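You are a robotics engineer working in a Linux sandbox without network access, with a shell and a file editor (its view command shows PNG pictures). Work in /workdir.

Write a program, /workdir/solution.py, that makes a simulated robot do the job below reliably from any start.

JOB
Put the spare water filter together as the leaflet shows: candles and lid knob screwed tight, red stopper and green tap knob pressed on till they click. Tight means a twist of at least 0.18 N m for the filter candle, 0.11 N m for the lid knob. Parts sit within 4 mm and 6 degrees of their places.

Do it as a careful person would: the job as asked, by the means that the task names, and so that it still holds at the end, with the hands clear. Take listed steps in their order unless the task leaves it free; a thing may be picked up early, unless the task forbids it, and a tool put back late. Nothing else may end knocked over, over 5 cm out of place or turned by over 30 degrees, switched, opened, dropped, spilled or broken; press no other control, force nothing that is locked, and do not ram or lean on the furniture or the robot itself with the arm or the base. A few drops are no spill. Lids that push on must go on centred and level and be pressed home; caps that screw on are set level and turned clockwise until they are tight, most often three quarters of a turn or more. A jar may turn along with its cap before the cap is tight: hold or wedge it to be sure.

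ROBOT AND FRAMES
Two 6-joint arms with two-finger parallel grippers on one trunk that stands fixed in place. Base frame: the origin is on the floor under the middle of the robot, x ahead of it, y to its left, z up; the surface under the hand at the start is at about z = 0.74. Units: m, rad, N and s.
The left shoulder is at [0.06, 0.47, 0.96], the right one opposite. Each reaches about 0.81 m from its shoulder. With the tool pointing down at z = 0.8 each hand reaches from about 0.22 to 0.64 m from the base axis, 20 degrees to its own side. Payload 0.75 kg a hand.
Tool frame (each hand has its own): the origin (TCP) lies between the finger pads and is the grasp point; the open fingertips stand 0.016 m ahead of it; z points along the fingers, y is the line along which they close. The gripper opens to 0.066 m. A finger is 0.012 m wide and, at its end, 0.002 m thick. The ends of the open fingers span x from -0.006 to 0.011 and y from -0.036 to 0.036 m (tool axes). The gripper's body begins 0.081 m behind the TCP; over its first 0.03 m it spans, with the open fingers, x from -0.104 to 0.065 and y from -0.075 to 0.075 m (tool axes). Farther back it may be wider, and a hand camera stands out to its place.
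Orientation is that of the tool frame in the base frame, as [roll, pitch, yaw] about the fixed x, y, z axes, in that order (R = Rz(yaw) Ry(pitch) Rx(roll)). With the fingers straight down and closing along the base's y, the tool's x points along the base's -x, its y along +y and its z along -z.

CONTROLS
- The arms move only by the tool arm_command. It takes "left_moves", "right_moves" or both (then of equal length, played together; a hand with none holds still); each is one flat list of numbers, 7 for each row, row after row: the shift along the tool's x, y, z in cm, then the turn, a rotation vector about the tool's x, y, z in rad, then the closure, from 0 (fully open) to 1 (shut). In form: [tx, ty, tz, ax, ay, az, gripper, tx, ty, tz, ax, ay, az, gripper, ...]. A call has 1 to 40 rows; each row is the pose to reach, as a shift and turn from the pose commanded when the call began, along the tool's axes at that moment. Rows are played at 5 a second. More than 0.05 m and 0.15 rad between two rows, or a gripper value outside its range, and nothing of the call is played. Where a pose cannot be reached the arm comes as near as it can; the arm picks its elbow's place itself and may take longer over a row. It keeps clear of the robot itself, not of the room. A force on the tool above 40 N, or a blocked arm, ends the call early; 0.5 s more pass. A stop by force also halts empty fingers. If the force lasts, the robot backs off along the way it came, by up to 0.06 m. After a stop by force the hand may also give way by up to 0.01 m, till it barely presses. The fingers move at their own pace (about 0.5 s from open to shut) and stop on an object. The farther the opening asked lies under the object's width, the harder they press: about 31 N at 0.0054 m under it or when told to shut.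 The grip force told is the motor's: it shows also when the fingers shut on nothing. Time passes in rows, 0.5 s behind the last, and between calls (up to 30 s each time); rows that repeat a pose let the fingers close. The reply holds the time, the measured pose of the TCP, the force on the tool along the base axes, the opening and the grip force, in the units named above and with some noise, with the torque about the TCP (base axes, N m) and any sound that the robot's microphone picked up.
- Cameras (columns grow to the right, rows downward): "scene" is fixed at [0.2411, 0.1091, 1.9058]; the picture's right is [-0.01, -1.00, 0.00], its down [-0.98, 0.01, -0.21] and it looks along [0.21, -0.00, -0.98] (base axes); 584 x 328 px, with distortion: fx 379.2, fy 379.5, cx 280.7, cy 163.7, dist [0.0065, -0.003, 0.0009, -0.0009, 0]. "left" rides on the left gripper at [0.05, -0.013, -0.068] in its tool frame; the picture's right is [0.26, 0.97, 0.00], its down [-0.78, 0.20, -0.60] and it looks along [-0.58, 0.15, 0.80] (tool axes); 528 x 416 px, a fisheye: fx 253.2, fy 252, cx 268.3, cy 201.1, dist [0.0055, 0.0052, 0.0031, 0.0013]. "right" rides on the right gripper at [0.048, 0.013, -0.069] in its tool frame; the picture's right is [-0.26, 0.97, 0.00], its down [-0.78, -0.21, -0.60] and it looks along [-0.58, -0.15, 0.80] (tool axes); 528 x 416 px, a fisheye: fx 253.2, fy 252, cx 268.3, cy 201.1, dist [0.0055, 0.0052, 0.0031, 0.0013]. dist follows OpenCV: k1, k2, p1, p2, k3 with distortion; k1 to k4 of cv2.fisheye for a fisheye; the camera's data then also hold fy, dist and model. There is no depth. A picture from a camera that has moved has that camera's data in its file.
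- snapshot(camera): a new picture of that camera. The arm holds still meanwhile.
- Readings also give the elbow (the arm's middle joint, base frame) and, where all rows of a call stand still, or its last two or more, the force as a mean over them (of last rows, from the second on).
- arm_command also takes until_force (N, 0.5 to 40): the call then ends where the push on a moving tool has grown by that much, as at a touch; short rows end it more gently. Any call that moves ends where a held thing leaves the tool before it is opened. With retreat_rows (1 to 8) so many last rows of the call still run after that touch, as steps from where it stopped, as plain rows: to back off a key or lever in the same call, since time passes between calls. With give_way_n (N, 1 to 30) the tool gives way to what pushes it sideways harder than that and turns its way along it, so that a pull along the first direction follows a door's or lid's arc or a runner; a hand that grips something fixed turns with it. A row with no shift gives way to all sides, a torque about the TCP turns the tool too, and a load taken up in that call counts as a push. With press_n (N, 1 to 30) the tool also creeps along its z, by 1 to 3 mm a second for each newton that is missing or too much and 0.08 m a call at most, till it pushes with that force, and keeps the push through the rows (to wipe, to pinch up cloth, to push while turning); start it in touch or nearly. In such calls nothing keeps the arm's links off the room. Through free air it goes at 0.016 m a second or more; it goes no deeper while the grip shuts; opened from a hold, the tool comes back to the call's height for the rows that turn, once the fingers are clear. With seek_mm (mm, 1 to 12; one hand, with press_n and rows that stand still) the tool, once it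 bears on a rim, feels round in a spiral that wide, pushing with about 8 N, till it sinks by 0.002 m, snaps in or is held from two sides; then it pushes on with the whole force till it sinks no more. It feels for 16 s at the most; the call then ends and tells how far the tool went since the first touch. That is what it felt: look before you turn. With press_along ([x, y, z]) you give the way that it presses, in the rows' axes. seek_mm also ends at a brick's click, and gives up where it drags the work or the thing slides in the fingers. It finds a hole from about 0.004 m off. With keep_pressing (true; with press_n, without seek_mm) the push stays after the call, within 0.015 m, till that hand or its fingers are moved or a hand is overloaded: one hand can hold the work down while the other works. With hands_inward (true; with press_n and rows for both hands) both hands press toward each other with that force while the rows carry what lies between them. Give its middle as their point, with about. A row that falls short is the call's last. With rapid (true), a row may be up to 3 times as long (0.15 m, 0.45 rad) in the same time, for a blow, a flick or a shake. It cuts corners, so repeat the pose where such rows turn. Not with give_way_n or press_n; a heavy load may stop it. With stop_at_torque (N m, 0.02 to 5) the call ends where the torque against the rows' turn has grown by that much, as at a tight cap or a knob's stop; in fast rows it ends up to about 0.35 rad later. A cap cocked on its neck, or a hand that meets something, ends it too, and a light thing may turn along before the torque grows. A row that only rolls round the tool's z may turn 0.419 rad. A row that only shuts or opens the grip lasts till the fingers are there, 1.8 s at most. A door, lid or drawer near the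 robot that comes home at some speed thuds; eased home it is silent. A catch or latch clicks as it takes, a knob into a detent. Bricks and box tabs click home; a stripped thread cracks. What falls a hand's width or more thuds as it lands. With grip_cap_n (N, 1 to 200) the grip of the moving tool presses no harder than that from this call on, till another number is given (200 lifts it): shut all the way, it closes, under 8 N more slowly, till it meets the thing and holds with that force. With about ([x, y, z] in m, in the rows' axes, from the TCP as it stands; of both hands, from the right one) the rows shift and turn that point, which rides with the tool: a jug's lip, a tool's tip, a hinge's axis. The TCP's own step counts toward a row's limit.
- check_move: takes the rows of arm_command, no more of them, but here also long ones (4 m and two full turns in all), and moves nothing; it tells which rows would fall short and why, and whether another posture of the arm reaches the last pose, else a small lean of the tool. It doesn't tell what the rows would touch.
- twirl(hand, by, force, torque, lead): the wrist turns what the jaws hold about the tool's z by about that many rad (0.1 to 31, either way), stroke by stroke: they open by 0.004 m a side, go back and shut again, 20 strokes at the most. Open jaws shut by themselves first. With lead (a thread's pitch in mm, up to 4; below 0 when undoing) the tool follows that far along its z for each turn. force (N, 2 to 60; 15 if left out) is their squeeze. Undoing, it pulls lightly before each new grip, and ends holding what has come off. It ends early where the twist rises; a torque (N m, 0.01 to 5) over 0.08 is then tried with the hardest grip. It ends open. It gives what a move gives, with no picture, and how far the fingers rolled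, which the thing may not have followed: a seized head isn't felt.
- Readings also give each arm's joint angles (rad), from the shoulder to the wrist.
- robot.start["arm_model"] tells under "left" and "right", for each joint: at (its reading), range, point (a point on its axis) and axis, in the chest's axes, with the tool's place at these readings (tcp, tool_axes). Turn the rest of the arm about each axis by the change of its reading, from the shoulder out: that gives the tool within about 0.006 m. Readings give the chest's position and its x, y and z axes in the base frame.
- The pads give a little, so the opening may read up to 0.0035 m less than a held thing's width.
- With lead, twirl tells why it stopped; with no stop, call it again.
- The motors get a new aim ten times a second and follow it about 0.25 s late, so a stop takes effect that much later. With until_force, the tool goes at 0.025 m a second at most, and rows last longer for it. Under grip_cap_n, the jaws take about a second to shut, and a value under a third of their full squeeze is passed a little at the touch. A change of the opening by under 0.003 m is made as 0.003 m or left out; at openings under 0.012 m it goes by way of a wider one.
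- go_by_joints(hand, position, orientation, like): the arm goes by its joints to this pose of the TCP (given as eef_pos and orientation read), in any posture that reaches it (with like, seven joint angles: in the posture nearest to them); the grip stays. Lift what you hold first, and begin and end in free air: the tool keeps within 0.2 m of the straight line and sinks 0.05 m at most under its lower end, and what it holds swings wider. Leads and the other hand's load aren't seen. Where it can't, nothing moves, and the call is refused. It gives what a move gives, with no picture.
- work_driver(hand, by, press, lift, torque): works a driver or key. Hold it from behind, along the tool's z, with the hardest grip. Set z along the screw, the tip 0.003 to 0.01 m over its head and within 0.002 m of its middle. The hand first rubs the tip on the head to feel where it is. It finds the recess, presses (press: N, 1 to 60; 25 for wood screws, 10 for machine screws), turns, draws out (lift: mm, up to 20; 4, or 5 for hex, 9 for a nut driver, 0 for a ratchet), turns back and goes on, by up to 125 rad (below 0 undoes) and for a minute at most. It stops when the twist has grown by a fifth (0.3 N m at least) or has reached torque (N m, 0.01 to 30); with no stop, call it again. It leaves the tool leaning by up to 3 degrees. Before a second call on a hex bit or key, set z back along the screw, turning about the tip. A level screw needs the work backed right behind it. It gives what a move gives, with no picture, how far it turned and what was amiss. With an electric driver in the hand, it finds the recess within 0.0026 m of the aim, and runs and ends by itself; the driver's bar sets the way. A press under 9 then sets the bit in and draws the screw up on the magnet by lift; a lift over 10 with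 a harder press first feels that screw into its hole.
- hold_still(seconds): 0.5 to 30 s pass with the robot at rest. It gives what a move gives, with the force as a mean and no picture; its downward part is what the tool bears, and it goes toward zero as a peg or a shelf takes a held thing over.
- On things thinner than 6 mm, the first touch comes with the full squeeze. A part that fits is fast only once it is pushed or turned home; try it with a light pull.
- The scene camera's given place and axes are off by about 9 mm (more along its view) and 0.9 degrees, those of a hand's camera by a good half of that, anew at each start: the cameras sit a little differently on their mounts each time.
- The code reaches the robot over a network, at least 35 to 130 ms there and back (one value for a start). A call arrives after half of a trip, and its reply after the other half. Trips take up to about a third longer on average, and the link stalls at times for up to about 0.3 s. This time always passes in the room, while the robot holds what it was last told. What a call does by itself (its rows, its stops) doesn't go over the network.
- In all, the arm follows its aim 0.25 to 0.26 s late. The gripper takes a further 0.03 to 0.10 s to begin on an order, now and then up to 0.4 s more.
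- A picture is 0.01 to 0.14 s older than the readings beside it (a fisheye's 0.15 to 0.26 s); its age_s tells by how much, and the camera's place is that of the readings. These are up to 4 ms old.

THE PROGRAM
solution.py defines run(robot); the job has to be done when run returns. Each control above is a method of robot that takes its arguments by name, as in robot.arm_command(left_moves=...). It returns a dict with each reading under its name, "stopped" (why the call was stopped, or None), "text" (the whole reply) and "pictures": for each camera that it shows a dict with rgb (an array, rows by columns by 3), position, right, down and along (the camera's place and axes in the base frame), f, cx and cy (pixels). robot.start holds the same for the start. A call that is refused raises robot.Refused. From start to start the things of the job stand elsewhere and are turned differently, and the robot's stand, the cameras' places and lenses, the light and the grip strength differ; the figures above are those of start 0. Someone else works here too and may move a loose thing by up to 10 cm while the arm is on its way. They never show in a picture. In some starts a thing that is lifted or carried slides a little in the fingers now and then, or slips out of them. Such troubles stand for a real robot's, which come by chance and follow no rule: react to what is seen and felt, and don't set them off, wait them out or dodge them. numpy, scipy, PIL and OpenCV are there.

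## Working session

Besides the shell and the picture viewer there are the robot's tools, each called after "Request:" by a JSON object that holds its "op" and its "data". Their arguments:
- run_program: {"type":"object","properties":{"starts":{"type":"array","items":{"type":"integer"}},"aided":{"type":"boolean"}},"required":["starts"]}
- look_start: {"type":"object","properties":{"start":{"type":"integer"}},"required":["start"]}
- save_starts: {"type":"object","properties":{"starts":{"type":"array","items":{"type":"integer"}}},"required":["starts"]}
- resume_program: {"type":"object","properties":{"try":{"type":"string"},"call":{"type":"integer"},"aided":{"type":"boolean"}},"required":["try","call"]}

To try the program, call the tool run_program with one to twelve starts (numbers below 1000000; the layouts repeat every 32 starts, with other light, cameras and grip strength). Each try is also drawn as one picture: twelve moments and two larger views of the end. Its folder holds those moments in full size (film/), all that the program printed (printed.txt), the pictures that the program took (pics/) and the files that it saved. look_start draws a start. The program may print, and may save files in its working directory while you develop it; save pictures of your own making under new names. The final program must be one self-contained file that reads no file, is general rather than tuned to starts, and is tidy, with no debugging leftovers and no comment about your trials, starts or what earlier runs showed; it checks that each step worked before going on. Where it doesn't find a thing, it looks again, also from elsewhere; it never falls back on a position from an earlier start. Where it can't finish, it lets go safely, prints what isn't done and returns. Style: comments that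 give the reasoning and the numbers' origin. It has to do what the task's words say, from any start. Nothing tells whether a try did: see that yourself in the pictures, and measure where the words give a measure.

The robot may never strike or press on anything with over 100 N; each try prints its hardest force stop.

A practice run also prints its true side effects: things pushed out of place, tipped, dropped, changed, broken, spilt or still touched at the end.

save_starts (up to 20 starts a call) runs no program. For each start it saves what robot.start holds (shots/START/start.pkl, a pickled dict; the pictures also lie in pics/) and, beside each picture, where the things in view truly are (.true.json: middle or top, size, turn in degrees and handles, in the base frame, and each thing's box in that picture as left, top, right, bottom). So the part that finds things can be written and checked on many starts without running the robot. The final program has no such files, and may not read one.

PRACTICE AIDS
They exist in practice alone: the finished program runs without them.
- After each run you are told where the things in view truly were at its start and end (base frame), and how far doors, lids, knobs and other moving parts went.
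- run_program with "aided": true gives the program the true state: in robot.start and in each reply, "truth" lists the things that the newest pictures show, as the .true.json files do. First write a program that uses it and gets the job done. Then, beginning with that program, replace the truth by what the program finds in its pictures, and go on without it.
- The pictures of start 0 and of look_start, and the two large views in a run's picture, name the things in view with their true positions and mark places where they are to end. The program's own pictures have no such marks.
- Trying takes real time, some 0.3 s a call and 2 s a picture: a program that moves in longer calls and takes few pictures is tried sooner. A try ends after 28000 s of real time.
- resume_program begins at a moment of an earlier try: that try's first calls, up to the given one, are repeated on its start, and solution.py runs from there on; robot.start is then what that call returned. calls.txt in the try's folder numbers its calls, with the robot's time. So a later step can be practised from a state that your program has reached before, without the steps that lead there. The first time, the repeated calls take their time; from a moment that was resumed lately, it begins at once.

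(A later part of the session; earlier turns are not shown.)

```bash
cd /workdir && cat src/c_parts.py src/d_vision.py
```

```text
# ----------------------------------------------------------------------------
# Shapes. Lengths are given in mm, measured from the parts' outlines in hand-camera pictures.
# ----------------------------------------------------------------------------

TABLE = 0.74


def circle(count):
    angles = np.linspace(0, 2 * np.pi, int(count), endpoint=False)
    return np.c_[np.cos(angles), np.sin(angles), 0 * angles]


class Solid:
    """A solid of revolution about the z axis of `at`; its (radius, height) profile runs with the material on the left."""

    CELL, BORDER = 0.5 * MM, 50 * MM

    def __init__(self, profile, colour=None, at=np.eye(4)):
        self.profile, self.colour, self.at, self.back = millimetres(*profile), colour, at, inv(at)
        self.edges = np.diff(self.profile, axis=0)
        self.normals = unit(self.edges[:, ::-1] * [1, -1])
        self.field = None

    def distance(self, points):
        """Signed distance from the surface, looked up in a table; it levels off at BORDER."""
        if self.field is None:
            corners = (self.profile + self.BORDER) / self.CELL
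            whole = np.vstack([corners, (corners * [-1, 1] + [2 * self.BORDER / self.CELL, 0])])
            inside = np.zeros(np.ceil(corners.max(0) + self.BORDER / self.CELL).astype(int)[::-1], np.uint8)
            cv2.fillPoly(inside, list(np.round(whole).astype(np.int32).reshape(2, -1, 2)), 1)
            self.field = self.CELL * (cv2.distanceTransform(1 - inside, cv2.DIST_L2, 5)
                                      - cv2.distanceTransform(inside, cv2.DIST_L2, 5))
        p = apply(self.back, points)
        cells = [np.clip((v + self.BORDER) / self.CELL + 0.5, 0, n - 1).astype(int)
                 for v, n in zip((p[:, 2], np.hypot(p[:, 0], p[:, 1])), self.field.shape)]
        return self.field[cells[0], cells[1]]

    def hides(self, points, eye):
        """Which points this solid hides from the eye: the rays are cut with each cone and disc of its surface."""
        p = apply(self.back, points)
        ray = apply(self.back, eye) - p
        length = norm(ray)[:, None]
        (px, py, pz), (dx, dy, dz) = p.T[:, :, None], (ray / length).T[:, :, None]
        (r0, z0), (dr, rise) = self.profile[:-1].T, self.edges.T
        with np.errstate(all="ignore"):
            t = (z0 - pz) / dz
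            along = (np.hypot(px + t * dx, py + t * dy) - r0) / dr
            hit = (rise == 0) & (t > MM) & (t < length) & (along > 0) & (along < 1)
            slope = dr / rise
            r = r0 + slope * (pz - z0)
            a, b = dx * dx + dy * dy - (slope * dz) ** 2, px * dx + py * dy - r * slope * dz
            root = np.sqrt(b * b - a * (px * px + py * py - r * r))
            for t in ((-b - root) / a, (-b + root) / a):
                along = (pz + t * dz - z0) / rise
                hit |= (t > MM) & (t < length) & (along > 0) & (along < 1)
        return hit.any(1)

    def skin(self, gap=4 * MM):
        rings = [start + edge * f for start, edge in zip(self.profile, self.edges)
                 for f in np.arange(0, 1, min(1, 3 * gap / norm(edge)))]
        return apply(self.at, np.vstack([circle(1 + 2 * np.pi * r / gap) * r + UP * z for r, z in rings]))

    def outline(self, eye, gap):
        """Points where the surface turns away from the eye, and the directions that lead out of the silhouette."""
        eye = apply(self.back, eye)
        points, outward = [], []
        for i, (r, z) in enumerate(self.profile[:-1]):
            before, after = self.normals[i - 1], self.normals[i]
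            if r > 0 and before[0] * after[1] - before[1] * after[0] > 0:
                e = circle(np.clip(2 * np.pi * r / gap, 16, 120))
                p = e * r + UP * z
                n0, n1 = e * before[0] + UP * before[1], e * after[0] + UP * after[1]
                turns = (n0 * (eye - p)).sum(1) * (n1 * (eye - p)).sum(1) < 0
                points.append(p[turns])
                outward.append(across(e[:, [1, 0, 2]] * [-1, 1, 0], eye - p, n0 + n1)[turns])
            cosine = (r - after[1] * (eye[2] - z) / max(after[0], 1e-9)) / (norm(eye[:2]) + 1e-9)
            if after[0] > 0.1 and abs(cosine) < 1:
                count = max(1, int(norm(self.edges[i]) / gap))
                line = self.profile[i] + (np.arange(count)[:, None] + 0.5) / count * self.edges[i]
                for angle in np.arctan2(eye[1], eye[0]) + np.arccos(cosine) * np.array([1, -1]):
                    e = np.array([np.cos(angle), np.sin(angle), 0])
                    points.append(line[:, :1] * e + line[:, 1:] * UP)
                    outward.append(np.tile(e * after[0] + UP * after[1], (count, 1)))
        points, outward = apply(self.at, np.vstack(points)), np.vstack(outward) @ self.at[:3, :3].T
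        return points, outward


class Ring:
    """A circle on a surface where a colour ends. `facing` is the surface's normal and `outward` leads out of the colour,
    both as (radial, axial)."""

    def __init__(self, radius, height, facing, outward, colour, at=np.eye(4)):
        self.radius, self.height, self.colour, self.at = radius * MM, height * MM, colour, at
        self.facing, self.outward = facing, outward

    def outline(self, eye, gap):
        e = circle(np.clip(2 * np.pi * self.radius / gap, 16, 120))
        p = e * self.radius + UP * self.height
        sight = unit(apply(inv(self.at), eye) - p)
        seen = ((e * self.facing[0] + UP * self.facing[1]) * sight).sum(1) > 0.25
        outward = across(e[:, [1, 0, 2]] * [-1, 1, 0], sight, e * self.outward[0] + UP * self.outward[1])
        return apply(self.at, p[seen]), outward[seen] @ self.at[:3, :3].T


def across(tangent, sight, side):
    """The direction across an edge as the eye sees it, toward the given side."""
    n = unit(np.cross(tangent, sight))
    return n * np.sign((n * side).sum(1))[:, None]


class Block:
    """A box between two corners."""

    def __init__(self, low, high, colour=None, at=np.eye(4)):
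        (self.low, self.high), self.colour, self.at, self.back = millimetres(low, high), colour, at, inv(at)

    def distance(self, points):
        p = apply(self.back, points)
        out = np.maximum(self.low - p, p - self.high)
        return norm(np.maximum(out, 0)) + np.minimum(out.max(1), 0)

    def hides(self, points, eye):
        p = apply(self.back, points)
        with np.errstate(all="ignore"):
            t = (np.array([self.low, self.high])[:, None] - p) / (apply(self.back, eye) - p)
        return np.maximum(t.min(0).max(1), 0.01) < np.minimum(t.max(0).min(1), 1)

    def skin(self, gap=8 * MM):
        axes = [np.linspace(a, b, int((b - a) / gap) + 2) for a, b in zip(self.low, self.high)]
        p = np.stack(np.meshgrid(*axes), -1).reshape(-1, 3)
        return apply(self.at, p[((p == self.low) | (p == self.high)).sum(1) >= 2])

    def outline(self, eye, gap):
        """The border of the -y face: that of a thin sheet seen from its front."""
        (x0, y, z0), (x1, _, z1) = self.low, self.high
        corners = apply(self.at, [(x0, y, z0), (x1, y, z0), (x1, y, z1), (x0, y, z1)])
        sides = np.repeat(np.roll(corners, -1, 0) - corners, 20, 0)
        points = np.repeat(corners, 20, 0) + sides * np.tile(np.linspace(0.05, 0.95, 20), 4)[:, None]
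        return points, across(sides, eye - points, points - corners.mean(0))


def cylinder(radius, low, high, colour=None, at=np.eye(4)):
    return Solid([(0, low), (radius, low), (radius, high), (0, high)], colour, at)


class Kind:
    """A sort of thing: the solids it takes up, the marks by which it is seen (its solids, if none are given), and
    the keys, marks which show how a round thing is turned."""

    def __init__(self, name, solids, marks=None, keys=()):
        self.name, self.solids, self.marks, self.keys = name, solids, marks or solids, list(keys)
        self.skin = np.vstack([solid.skin() for solid in solids])
        self.low, self.high = self.skin.min(0), self.skin.max(0)
        self.middle = (self.low + self.high) / 2
        self.reach = norm(self.skin - self.middle).max()
        self.radius, self.height = self.high[0], self.high[2]
        self.rests = [np.eye(4)]


class Thing:
    """A thing of the job. T is its pose in the base frame, or in the tool frame while an arm holds it."""

    def __init__(self, kind, T):
        self.kind, self.T = kind, T
        self.arm = None
        self.fitted = False
        self.marks = kind.marks

    @property
    def name(self):
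        return self.kind.name

    @property
    def middle(self):
        return apply(self.T, self.kind.middle)

    def distance(self, points):
        p = apply(inv(self.T), points)
        return np.min([solid.distance(p) for solid in self.kind.solids], 0)


def lying(height, droop=0.0):
    """On its side, the axis along x; `height` is that of the thing's origin, `droop` the tilt of its top."""
    return shift(z=height * MM) @ spin("y", np.pi / 2 + droop)


# Each thing's origin is on its axis at its lowest point as built in; z is up. The crock's tap points along -y, and
# the leaflet has the chamber's candle sockets on the tap's side and the stopper's hole opposite.
PEG = shift(0, -0.1205, 0.056)
STOPPER_HOLE = shift(0, 0.036, 0.0098)
SOCKETS = [shift(x, -0.012, 0.0065) for x in (-0.030, 0.030)]
HOLDER_HOLES = [shift(x, 0, 0.016) for x in (-0.062, 0.0023, 0.0623)]
SIDEWAYS, UPWARD = (1, 0), (0, 1)

TAP = [cylinder(8, 78, 112, "white", shift(z=0.040) @ spin("x", np.pi / 2)),
       Solid([(0, -40), (5, -40), (10, -24), (10, -2), (4, -2), (4, 7), (0, 7)], "white", PEG)]
CROCK_SHELL = Solid([(0, 0), (74, 0), (78, 5), (78, 120), (72, 120), (72, 22), (5, 22), (5, 35), (0, 35)])
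CROCK = Kind("crock", [CROCK_SHELL] + TAP, [Solid([(0, 2), (74.4, 2), (77.8, 5.3), (78, 119.5), (0, 119.5)], "cream")], TAP)
CHAMBER = Kind("upper chamber",
               [Solid([(0, 0), (62, 0), (62, 10), (75, 11), (76, 95), (72, 95), (72, 14), (59, 13), (59, 4), (0, 4)])],
               [Solid([(0, 0), (62, 0), (62, 10), (75, 11.7), (76, 95), (0, 95)], "sky")],
               [Ring(9.5, 0, UPWARD, SIDEWAYS, "brass", socket) for socket in SOCKETS])
LID_BODY = Solid([(0, 0), (68, 0), (68, 8), (77, 8), (77, 10.3), (11.2, 18), (11.2, 34), (0, 34)], "sky")
LID = Kind("lid", [LID_BODY, cylinder(3, 34, 44)], [LID_BODY])
COLLAR = Kind("collar", [Solid([(66.2, 0), (71, 0), (71, 8), (80.8, 8), (80.5, 19.7), (66.2, 19.7), (66.2, 0)], "blue")])
CARTRIDGE = Kind("cartridge", [Solid([(0, 0), (21.8, 0), (21.8, 74), (20, 76), (0, 76)], "white")])
SEAL = Kind("seal", [Solid([(9.7, 0), (18.2, 0), (18.2, 10), (9.7, 10), (9.7, 0)], "black")])
TAP_KNOB = Kind("tap knob", [Solid([(0, 0), (11.8, 0), (11.3, 19), (0, 19)], "green")])
LID_KNOB = Kind("lid knob", [cylinder(15.5, 0, 21, "black")])
STOPPER = Kind("stopper", [Solid([(0, 0), (4.5, 0), (4.5, 6), (11, 6), (11, 10), (7, 10), (7, 41), (0, 41)], "red")])
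CANDLE_BODY = Solid([(0, 0), (4, 0), (4, 8), (18, 8), (18, 18), (17.3, 18), (17.3, 72), (16.4, 76), (14.3, 79.2), (11, 81.4),
                     (7, 82), (0, 82)], "candle")
CANDLE = Kind("candle", [CANDLE_BODY], [CANDLE_BODY, Ring(18, 18, SIDEWAYS, UPWARD, "blue")])
HOLDER = Kind("holder", [Block((-90, -28, 0), (90, 28, 16))],
              [Ring(5.5, 0, UPWARD, SIDEWAYS, "hole", hole) for hole in HOLDER_HOLES])
LEAFLET_SHEET = Block((-210, 0, 0), (210, 4, 297), "white", shift(y=-0.0965) @ spin("x", -27 * DEG))
LEAFLET = Kind("leaflet", [LEAFLET_SHEET, Block((-210, -20, 0), (210, 96, 140))], [LEAFLET_SHEET])
STOPPER.rests = [lying(12.2, 7.4 * DEG)]
CANDLE.rests = [lying(18.5, 1.5 * DEG)]
STOPPER.stud, CANDLE.stud = 6 * MM, 8.5 * MM

# A finger's cross-sections in the tool frame: z, then x from and to, then y from and to beyond half the opening.
FINGER = millimetres((15.1, -0.8, 9.4, -0.1, 0), (5.2, -4.7, 12, 1.1, 3.5), (-14.9, -10.7, 15.5, 2.4, 13.4),
                     (-38.6, -19.1, 20.6, 4.7, 22.5), (-46.8, -21.9, 28.1, 5.4, 23.7), (-53.4, -24.3, 28.7, 6.1, 24.3),
                     (-63, -20, 22, 7, 26), (-81, -20, 20, 7, 27))


def finger_corners(opening, steps):
    """The four long edges of both fingers, as an array of finger, section, corner, xyz."""
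    marks = np.arange(0, len(FINGER) - 1 + 1e-9, 1 / steps)
    z, x0, x1, y0, y1 = (np.interp(marks, np.arange(len(FINGER)), column) for column in FINGER.T)
    return np.array([np.stack([np.c_[x, side * (y + opening / 2), z]
                               for x, y in ((x0, y0), (x1, y0), (x1, y1), (x0, y1))], 1) for side in (1, -1)])


# ----------------------------------------------------------------------------
# Seeing. A thing is found by its colour, then its model's outline is fitted to the edges in the pictures.
# ----------------------------------------------------------------------------

def over(value, level, width):
    return np.clip(0.5 + 0.5 * (value - level) / width, 0, 1)


def every(*tests):
    return np.minimum.reduce(tests)


# Colours in u = log(red/green), v = log(blue/green) and l = mean log brightness, which shading leaves much alone.
# Each camera's cast is taken out by bringing the table's wood to WOOD.
WOOD = np.array([0.17, -0.31, 4.62])
COLOURS = {
    "sky": lambda u, v, l: every(over(v, 0.0, 0.06), over(-u, 0.08, 0.05), over(-v, -0.45, 0.08), over(l, 3.9, 0.2)),
    "blue": lambda u, v, l: every(over(v, 0.25, 0.2), over(v - u, 0.6, 0.2)),
    "wood": lambda u, v, l: every(over(u - v, 0.36, 0.06), over(-u, -0.32, 0.05), over(l, 3.6, 0.2)),
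    "cream": lambda u, v, l: every(over(v - u, -0.34, 0.07), over(u - v, 0.06, 0.07), over(l, 3.7, 0.2)),
    "white": lambda u, v, l: every(over(v - u, -0.25, 0.1), over(l, 4.1, 0.2), over(u, -0.12, 0.05)),
    "candle": lambda u, v, l: np.maximum(COLOURS["white"](u, v, l + 0.4), COLOURS["blue"](u, v, l)),
    "black": lambda u, v, l: every(over(-l, -4.15, 0.2), over(v, -0.26, 0.08), over(-v, -0.3, 0.08), over(-u, -0.4, 0.1)),
    "hole": lambda u, v, l: every(over(-l, -4.2, 0.3), over(-v, -0.1, 0.1)),
    "finger": lambda u, v, l: every(over(-l, -4.6, 0.2), over(v, -0.16, 0.08), over(u, -0.2, 0.06), over(-v, -0.25, 0.08)),
    "red": lambda u, v, l: over(u + v / 2, 0.38, 0.15),
    "brass": lambda u, v, l: over(-v, 0.3, 0.15),
    "green": lambda u, v, l: every(over(-u, 0.15, 0.2), over(-v, 0.2, 0.1)),
}


def sample(image, pixels):
    flat = np.ascontiguousarray(pixels.reshape(-1, pixels.shape[-2], 2), np.float32)
    values = cv2.remap(image, flat, None, cv2.INTER_LINEAR, borderMode=cv2.BORDER_REPLICATE)
    return values.reshape(pixels.shape[:-1] + image.shape[2:])


class View:
    """A hand camera's picture, with the posture in which it was taken."""

    def __init__(self, arm, picture):
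        self.arm, self.lens, self.opening = arm, picture, arm.width
        u, _, vt = np.linalg.svd(np.stack([picture["right"], picture["down"], picture["along"]], 1))
        self.q = arm.ideal_ik(pose(picture["position"], u @ vt) @ inv(GIVEN_MOUNT[arm.side]))
        self.rgb = cv2.GaussianBlur(picture["rgb"].astype(np.float32), (0, 0), 0.7)
< truncated lines 283-388 >
...   normal = unit(along[:, ::-1] * [1, -1])
        normal *= np.sign(np.einsum("ni,nij,nj->n", normal, slopes, outward))[:, None]
        steps = np.arange(-reach - 4, reach + 4.01, 0.5)
        line = pixels[:, None] + steps[:, None] * normal[:, None]
        total = np.cumsum(np.c_[np.zeros(len(line)), sample(self.like(colour), line)], 1)
        j = np.arange(8, len(steps) - 8)
        drop = (total[:, j] - total[:, j - 6] - total[:, j + 7] + total[:, j + 1]) / 6
        if reach < 6:
            # Stains, shade and odd backgrounds defeat the colour test, so close by any sharp change counts for half.
            log = sample(self.log, line)
            drop = np.maximum(drop, 0) + 0.5 * np.minimum(norm(log[:, j - 3] - log[:, j + 3]) / 0.5, 1)
        best = np.argmax(drop * (1 - 0.3 * (steps[j] / reach) ** 2), 1)
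        rows = np.arange(len(line))
        # The colour test says which edge it is; the steepest change of the raw colour says where exactly.
        profile = sample(self.rgb, line[rows[:, None], j[best][:, None] + np.arange(-8, 9)])
        shade = np.einsum("nkc,nc->nk", profile, profile[:, 2:5].mean(1) - profile[:, 12:15].mean(1))
        slope = np.maximum(shade[:, 2:-4] - shade[:, 4:-2], 0)
        slope = np.maximum(slope - 0.5 * slope.max(1, keepdims=True), 0)
        offset = steps[j[best]] + 0.5 * (slope @ np.arange(-5, 6)) / (slope.sum(1) + 1e-6)
        usable = self.lit if colour == "finger" else self.usable
        in_sight = sample(usable, pixels) > 0.99
        found = in_sight & (drop[rows, best] > 0.4) & (sample(usable, pixels + offset[:, None] * normal) > 0.99)
        return offset, np.einsum("ni,nij->nj", normal, slopes), in_sight, found

    def equations(self, stretches, reach):
        """Weighted normal equations for a small motion (in the camera's frame) that takes an outline to its edges."""
        H, g, counts = np.zeros((6, 6)), np.zeros(6), np.zeros(2)
        for colour, points, outward in stretches:
            offset, slope, in_sight, found = self.edges(colour, points, outward, reach)
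            J = np.c_[slope, np.cross(points, slope)]
            # Neighbouring edge points err alike (facets, shading), so each counts as good to 1.2 pixels only.
            scale = max(0.8, reach / 4)
            weight = found / (1 + (offset / scale) ** 2) / (1.5 * scale) ** 2
            H += J.T @ (J * weight[:, None])
            g += J.T @ (weight * offset)
            counts += in_sight.sum(), (found & (abs(offset) < 2)).sum()
        return H, g, counts


def carry(T):
    """The 6x6 matrix that takes a small motion from the frame T into the frame in which T is given."""
    R, p = T[:3, :3], T[:3, 3]
    return np.block([[R, np.cross(p, R.T).T], [np.zeros((3, 3)), R]])


# How far things may lie from where they are expected (standard deviations of shift and turn).
ON_TABLE = np.array([0.03, 0.03, 0.3 * MM, 0.002, 0.002, 0.5])
# How far an arm's joint offsets, base and camera mount lie from the ideal (the task's figures for readings and
# cameras), and how far a single posture lies from what these explain.
ARM_SPREAD = np.r_[0.015, 0.015, 0.015, 0.05, 0.05, 0.05, millimetres(9, 3, 3), [0.005] * 3, millimetres(3, 3, 5.5),
                   [0.006] * 3]
POSTURE_SPREAD = np.r_[[0.3 * MM] * 3, [0.0012] * 3]


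def adjust(views, spreads, world, reaches, arms=()):
    """Least squares for the poses of the things in `spreads`, and for the calibration of `arms`, over all views.

    `spreads` maps each thing to its freedom: along and about the axes of the base frame (of the tool, if it is held),
    at its middle. Returns for each thing how many outline points are in sight and how many of them lie on an edge."""
    things = list(spreads)
    prior = np.concatenate([spreads[t] for t in things] + [POSTURE_SPREAD] * len(views) + [ARM_SPREAD] * len(arms))
    slot = {item: slice(6 * k, 6 * k + 6) for k, item in enumerate(things + list(views))}
    slot.update({arm: slice(6 * len(slot) + 18 * k, 6 * len(slot) + 18 * k + 18) for k, arm in enumerate(arms)})
    x = np.zeros(len(prior))
    for arm in arms:
        x[slot[arm]] = np.r_[arm.offsets, untwist(shift(*-arm.shoulder) @ arm.base @ shift(*arm.shoulder)),
                             untwist(inv(GIVEN_MOUNT[arm.side]) @ arm.mount)]
    first = {thing: (thing.T, shift(*thing.middle)) for thing in things}
    for view in views:
        view.nudge = np.eye(4)
    for reach in reaches:
        H, g = np.diag(prior ** -2.0), -x / prior**2
        counts = {thing: np.zeros(2) for thing in things}
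        for view in views:
            arm, camera = view.arm, view.camera
            # How the parameters move what the camera sees: by its mount (all), and by the arm (what isn't in the hand).
            by_mount, by_arm = np.zeros((2, 6, len(x)))
            by_arm[:, slot[view]] = -carry(inv(camera) @ shift(*camera[:3, 3]))
            if arm in arms:
                joints = zip(arm.chain(view.q + arm.offsets), (5, 4, 4, 5, 4, 5), (arm.sign, 1, 1, arm.sign, 1, arm.sign))
                turns = np.array([sign * carry(inv(camera) @ arm.base @ T)[:, axis] for T, axis, sign in joints]).T
                by_arm[:, slot[arm]][:, :12] = -np.c_[turns, carry(inv(camera) @ shift(*arm.shoulder))]
                by_mount[:, slot[arm]][:, 12:] = -np.eye(6)
                h, b, _ = view.equations(view.finger_outline(), reach)
                share = 2 / len(views)  # the fingers look the same in every view
                H += share * by_mount.T @ h @ by_mount
                g += share * by_mount.T @ b
            for thing in things:
                h, b, count = view.equations(view.outline(thing, world), reach)
                if count[0]:
                    A = by_mount + (by_arm if thing.arm is None else 0)
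                    A[:, slot[thing]] = carry(inv(camera if thing.arm is None else arm.mount) @ shift(*thing.middle))
                    H += A.T @ h @ A
                    g += A.T @ b
                    counts[thing] += count
        x += np.linalg.solve(H, g)
        for thing, (T, centre) in first.items():
            thing.T = centre @ twist(x[slot[thing]]) @ inv(centre) @ T
        for arm in arms:
            values = x[slot[arm]]
            arm.offsets = values[:6].copy()
            arm.base = shift(*arm.shoulder) @ twist(values[6:12]) @ shift(*-arm.shoulder)
            arm.mount = GIVEN_MOUNT[arm.side] @ twist(values[12:])
        for view in views:
            centre = shift(*(view.arm.fk(view.q) @ view.arm.mount)[:3, 3])
            view.nudge = centre @ twist(x[slot[view]]) @ inv(centre)
            if arms:
                view.mask_fingers()
    return counts


def match(views, thing, world, span=0.0, step=MM):
    """Shift a thing over the table to where its colour best fills its outline and ends there. Returns that score, which
    is about 0.7 for a thing in plain sight and 0 for none, and notes on the thing how many outline points are in sight."""
    line = np.arange(-round(span / step), round(span / step) + 1) * step
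    shifts = np.stack(np.meshgrid(line, line, [0]), -1).reshape(-1, 3)
    total, weight = np.zeros((2, len(shifts)))
    for view in views:
        moves = shifts @ view.camera[:3, :3]
        for colour, points, outward in view.outline(thing, world):
            # Samples on both sides of the outline, out to a step or to 3 pixels.
            depth = np.array([-1, -0.5, 0.5, 1])[:, None, None] * max(step, 0.012 * norm(points[0]))
            pixels = view.project(points + depth * outward + moves[:, None, None])
            like, usable = sample(view.like(colour), pixels), sample(view.usable, pixels).min(1)
            inside, outside = like[:, :2].mean(1), like[:, 2:].mean(1)
            total += (usable * (inside - np.minimum(outside, inside + 0.3))).sum(1)
            weight += usable.sum(1)
    scores = total / (weight + 10 + 0.1 * weight.max())
    thing.T, thing.in_sight = shift(*shifts[scores.argmax()]) @ thing.T, weight[scores.argmax()]
    return scores.max()


def find_turn(views, thing, world):
    """Turn a round thing till its keys lie on their colour. Returns the score there."""
    start, thing.marks = thing.T, thing.kind.keys
    turns, scores = start @ spin("z", np.arange(0, 360, 6) * DEG), []
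    for thing.T in turns:
        scores.append(match(views, thing, world, step=2.5 * MM))
    thing.T, thing.marks = turns[np.argmax(scores)], thing.kind.marks + thing.kind.keys
    return max(scores)


# The ground within the arms' reach, at the table's height, in cells of 4 mm.
CELL = 4 * MM
CELLS = np.stack(np.meshgrid(np.arange(0.1, 0.95, CELL), np.arange(-0.8, 0.8, CELL), [TABLE], indexing="ij"), -1)[:, :, 0]


def colour_map(views, colour, height, world=()):
    """For each cell, how much of the colour the views show at that height over it; near views count more."""
    total, weight = np.zeros((2,) + CELLS.shape[:2], np.float32)
    for view in views:
        points = apply(inv(view.camera), CELLS + height * UP)
        pixels = view.project(points)
        w = sample(view.open_ground(world), pixels) * (0.25 / norm(points)) ** 2
        total += w * sample(view.like(colour), pixels)
        weight += w
    return total / (weight + 0.1)


def table_top(views):
    """For each cell, how far it lies inside the table's edge: that of the hull of the largest stretch of wood."""
    wood = cv2.morphologyEx((colour_map(views, "wood", 0) > 0.5).astype(np.uint8), cv2.MORPH_OPEN, np.ones((3, 3)))
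    outlines = cv2.findContours(wood, cv2.RETR_EXTERNAL, cv2.CHAIN_APPROX_SIMPLE)[0]
    if not outlines:
        raise Trouble("the table is not to be seen")
    top = cv2.fillConvexPoly(0 * wood, cv2.convexHull(max(outlines, key=cv2.contourArea)), 1)
    return CELL * cv2.distanceTransform(np.pad(top, 1), cv2.DIST_L2, 5)[1:-1, 1:-1]


def blobs(values, radius):
    """A map that is high where a patch about that wide stands out from its surroundings."""
    size = radius / CELL
    return cv2.GaussianBlur(values, (0, 0), size / 2) - 0.7 * cv2.GaussianBlur(values, (0, 0), 2 * size)


def peaks(values, apart, count):
    """The cells with the highest values, at least `apart` from each other."""
    values, found = values.copy(), []
    while len(found) < count and values.max() > 0.03:
        found.append(CELLS[np.unravel_index(values.argmax(), values.shape)])
        values[norm(CELLS - found[-1]) < apart] = 0
    return found


def nearest(views, place, count=8):
    """The views that have a place in sight from closest by."""
    def distance(view):
        point = apply(inv(view.camera), place)
        return norm(point) * (3 - 2 * sample(view.usable, view.project(point[None]))[0])
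    return sorted(views, key=distance)[:count]


def search(views, kind, world, allowed, count=5, fit=True):
    """The likeliest places on the allowed cells for a thing of this kind, as (score, thing), the best first."""
    found = []
    for rest in kind.rests:
        middle = apply(rest, kind.middle * UP)
        height, radius = (kind.height, 6 * MM) if kind is HOLDER else (middle[2], min(kind.radius, 0.1))
        cells = (CELLS + max(height, 8 * MM) * UP).reshape(-1, 3)
        free = np.all([allowed.ravel()] + [other.distance(cells) > MM for other in world if other.arm is None], 0)
        values = blobs(colour_map(views, kind.marks[0].colour, height, world), radius) * free.reshape(allowed.shape)
        yaws = np.arange(0, 360, 30) * DEG if rest[2, 2] < 0.9 else [0]
        if kind is LEAFLET:
            yaws = np.arange(-130, -49, 10) * DEG
        if kind is HOLDER:
            values, turned = holes_in_line(values)
        for cell in peaks(values, 1.5 * radius, count):
            if kind is HOLDER:
                yaws = turned.flat[norm(CELLS - cell).argmin()] + np.array([0, np.pi])
            close = nearest(views, cell)
            tries = [Thing(kind, shift(*cell) @ spin("z", yaw) @ shift(*-middle[:2]) @ rest) for yaw in yaws]
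            scores = [match(close, thing, world, radius, radius / 5) for thing in tries]
            for k in np.argsort(scores)[::-1][:3]:
                if fit:
                    adjust(close, {tries[k]: ON_TABLE}, world, (12, 12, 6, 3) if kind.reach > 0.07 else (5, 4, 3))
                found.append((match(close, tries[k], world) if fit else scores[k], tries[k]))
    return sorted(found, key=lambda pair: -pair[0])


def holes_in_line(values):
    """From a map of dark spots: for each cell, how well it is the middle one of the holder's three, and along what."""
    values = np.maximum(values, 0)
    wide = cv2.dilate(values, np.ones((3, 3)))
    yaws = np.arange(0, 180, 3) * DEG
    steps = np.round(np.c_[np.cos(yaws), np.sin(yaws)] * HOLDER_HOLES[2][0, 3] / CELL).astype(int)
    fits = np.array([np.cbrt(values * np.roll(wide, step, (0, 1)) * np.roll(wide, -step, (0, 1))) for step in steps])
    return fits.max(0), yaws[fits.argmax(0)]


def share_out(views, kinds, world, allowed, fit=True):
    """Find one thing for each entry of `kinds` and add it to the world. Where kinds look alike, a place goes to the
    one that fits it best. Returns the kinds that were not found."""
    wanted = list(kinds)
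    found = [pair for kind in dict.fromkeys(kinds) for pair in search(views, kind, world, allowed, fit=fit)]
    for score, thing in sorted(found, key=lambda pair: -pair[0]):
        if thing.kind in wanted and score > 0.15 and not any(overlap(thing, other) for other in world):
            wanted.remove(thing.kind)
            world.append(thing)
    return wanted


def overlap(thing, other):
    """Whether two things that look alike are so close that they can only be one and the same."""
    alike = any({thing.kind, other.kind} <= group for group in ({SEAL, LID_KNOB}, {CANDLE, CARTRIDGE}))
    return alike and other.arm is None and norm(thing.middle - other.middle) < thing.kind.radius + 5 * MM


def first_sight(views, arms):
    """Calibrate the arms and find all things in the survey's views. Returns the things, the kinds that are missing,
    and the table's map."""
    world, missing = [], []
    # The three big blue parts are plain to see even through uncalibrated arms, so they come first.
    table = table_top(views)
    for kind in (COLLAR, LID, CHAMBER):
        missing += share_out(views, [kind], world, table > 10 * MM, fit=False)
    adjust(views, dict.fromkeys(world, ON_TABLE), world, (30, 30, 20, 20, 12, 8, 5, 3), arms)
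    table = table_top(views)
    missing += share_out(views, [CROCK, LEAFLET], world, table > 10 * MM)
    for crock in [thing for thing in world if thing.kind is CROCK]:
        find_turn(nearest(views, crock.middle), crock, world)
    for kinds in ([CANDLE, CANDLE, CARTRIDGE, TAP_KNOB, STOPPER], [SEAL, SEAL, LID_KNOB], [HOLDER]):
        missing += share_out(views, kinds, world, table > 10 * MM)
    adjust(views, {thing: ON_TABLE for thing in world if thing.kind is not LEAFLET}, world, (4, 3, 2), arms)
    return world, missing, table
```

```bash
cd /workdir && sed -n 44,158p src/d_vision.py
```

```text
        self.arm, self.lens, self.opening = arm, picture, arm.width
        u, _, vt = np.linalg.svd(np.stack([picture["right"], picture["down"], picture["along"]], 1))
        self.q = arm.ideal_ik(pose(picture["position"], u @ vt) @ inv(GIVEN_MOUNT[arm.side]))
        self.rgb = cv2.GaussianBlur(picture["rgb"].astype(np.float32), (0, 0), 0.7)
        log = np.log(self.rgb + 6)
        u, v, l = log[..., 0] - log[..., 1], log[..., 2] - log[..., 1], log.mean(2)
        wood = (u - v > 0.35) & (l > 3.8) & (u > 0.05) & (u < 0.35)
        if wood.sum() > 15000:
            arm.cast = np.array([np.median(channel[wood]) for channel in (u, v, l)]) - WOOD
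        self.log = log
        self.uvl = [channel - np.float32(cast) for channel, cast in zip((u, v, l), arm.cast)]
        self.likeness = {}
        self.nudge = np.eye(4)
        self.mask_fingers()

    @property
    def camera(self):
        return self.nudge @ self.arm.fk(self.q) @ self.arm.mount

    def seen_from(self, thing):
        """A thing's pose in the camera's frame."""
        return inv(self.arm.mount if thing.arm is self.arm else self.camera) @ thing.T

    def like(self, colour):
        if colour not in self.likeness:
            self.likeness[colour] = COLOURS[colour](*self.uvl).astype(np.float32)
        return self.likeness[colour]

    def project(self, points):
        """Camera frame to pixels, by OpenCV's fisheye model."""
        lens, k = self.lens, self.lens["dist"]
        r = np.hypot(points[..., 0], points[..., 1]) + 1e-12
        t = np.minimum(np.arctan2(r, points[..., 2]), 1.5)
        s = t * t
        scale = t * (1 + s * (k[0] + s * (k[1] + s * (k[2] + s * k[3])))) / r
        return np.stack([lens["f"] * scale * points[..., 0] + lens["cx"],
                         lens["fy"] * scale * points[..., 1] + lens["cy"]], -1)

    def mask_fingers(self):
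        """`fingers` is 1 on the fingers; `usable` is 1 inside the lens's circle and clear of them."""
        mask = np.zeros(self.rgb.shape[:2], np.uint8)
        corners = finger_corners(self.opening, 2)
        rings = np.stack([corners, (corners + np.roll(corners, -1, 2)) / 2], 3).reshape(2, -1, 8, 3)
        for finger in np.round(16 * self.project(apply(inv(self.arm.mount), rings))).astype(np.int32):
            for a, b in zip(finger, finger[1:]):
                for k in range(8):
                    cv2.fillConvexPoly(mask, cv2.convexHull(np.array([a[k], a[k - 1], b[k], b[k - 1]])), 1, 8, 4)
        rows, columns = np.indices(mask.shape)
        self.lit = (np.hypot(columns - self.lens["cx"], rows - self.lens["cy"]) < 268).astype(np.float32)
        self.lit[:4] = self.lit[-4:] = self.lit[:, :4] = self.lit[:, -4:] = 0
        self.fingers = mask.astype(np.float32)
        self.usable = self.lit * (1 - cv2.dilate(mask, np.ones((7, 7), np.uint8)))

    def open_ground(self, world):
        """`usable` without what the tall things cover."""
        mask = self.usable.copy()
        for thing in world:
            if thing.kind in (CROCK, CHAMBER) and thing.arm is None:
                points = apply(self.seen_from(thing), thing.kind.solids[0].skin(15 * MM))
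                if points[:, 2].min() > 0:
                    cv2.fillConvexPoly(mask, cv2.convexHull(self.project(points).astype(np.int32)), 0)
        return mask

    def outline(self, thing, others):
        """The visible stretches of a thing's marks: (colour, points, outward directions) in the camera's frame."""
        T = self.seen_from(thing)
        middle = apply(T, thing.kind.middle)
        size = np.arcsin(min(1, thing.kind.reach / norm(middle)))
        if angle_between(middle, UP) > 1.05 + size:
            return []
        covers = [(inv(T), thing.kind)]
        for other in others:
            if other is not thing and other.arm in (None, self.arm):
                U = self.seen_from(other)
                there = apply(U, other.kind.middle)
                if (norm(there) - other.kind.reach < norm(middle) + thing.kind.reach
                        and angle_between(there, middle) < size + np.arcsin(min(1, other.kind.reach / norm(there)))):
                    covers.append((inv(U), other.kind))
        stretches = []
        for mark in thing.marks:
            points, outward = mark.outline(inv(T)[:3, 3], max(1.5 * MM, 0.018 * norm(middle)))
            points, outward = apply(T, points), outward @ T[:3, :3].T
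            clear = points + 0.8 * MM * (outward - unit(points))
            seen = np.ones(len(points), bool)
            for back, kind in covers:
                for solid in kind.solids:
                    seen[seen] = ~solid.hides(apply(back, clear[seen]), back[:3, 3])
            if seen.sum() > 2:
                stretches.append((mark.colour, points[seen], outward[seen]))
        return stretches

    def finger_outline(self):
        """The same for the fingers' own edges, which show where the camera sits on the hand."""
        corners = apply(inv(self.arm.mount), finger_corners(self.opening, 4)[:, :21])
        points = ((corners[:, 1:] + corners[:, :-1]) / 2).reshape(-1, 3)
        normal = unit(np.cross(np.diff(corners, axis=1).reshape(-1, 3), points))
        ahead, behind = (sample(self.fingers, self.project(points + s * normal * norm(points)[:, None]))
                         for s in (0.01, -0.01))
        rim = abs(ahead - behind) > 0.9
        return [("finger", points[rim], (normal * np.sign(behind - ahead)[:, None])[rim])]

    def edges(self, colour, points, outward, reach):
        """Search across the outline, `reach` pixels either way, for where the colour ends.

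        Returns how far out (pixels) the edge lies, how a point's shift changes that, and which points are in sight and
        which of those have an edge."""
        pixels = self.project(points)
        slopes = np.stack([(self.project(points + 1e-6 * e) - pixels) / 1e-6 for e in np.eye(3)], 2)
        along = np.einsum("nij,nj->ni", slopes, np.cross(unit(points), outward))
        normal = unit(along[:, ::-1] * [1, -1])
        normal *= np.sign(np.einsum("ni,nij,nj->n", normal, slopes, outward))[:, None]
        steps = np.arange(-reach - 4, reach + 4.01, 0.5)
        line = pixels[:, None] + steps[:, None] * normal[:, None]
        total = np.cumsum(np.c_[np.zeros(len(line)), sample(self.like(colour), line)], 1)
        j = np.arange(8, len(steps) - 8)
```

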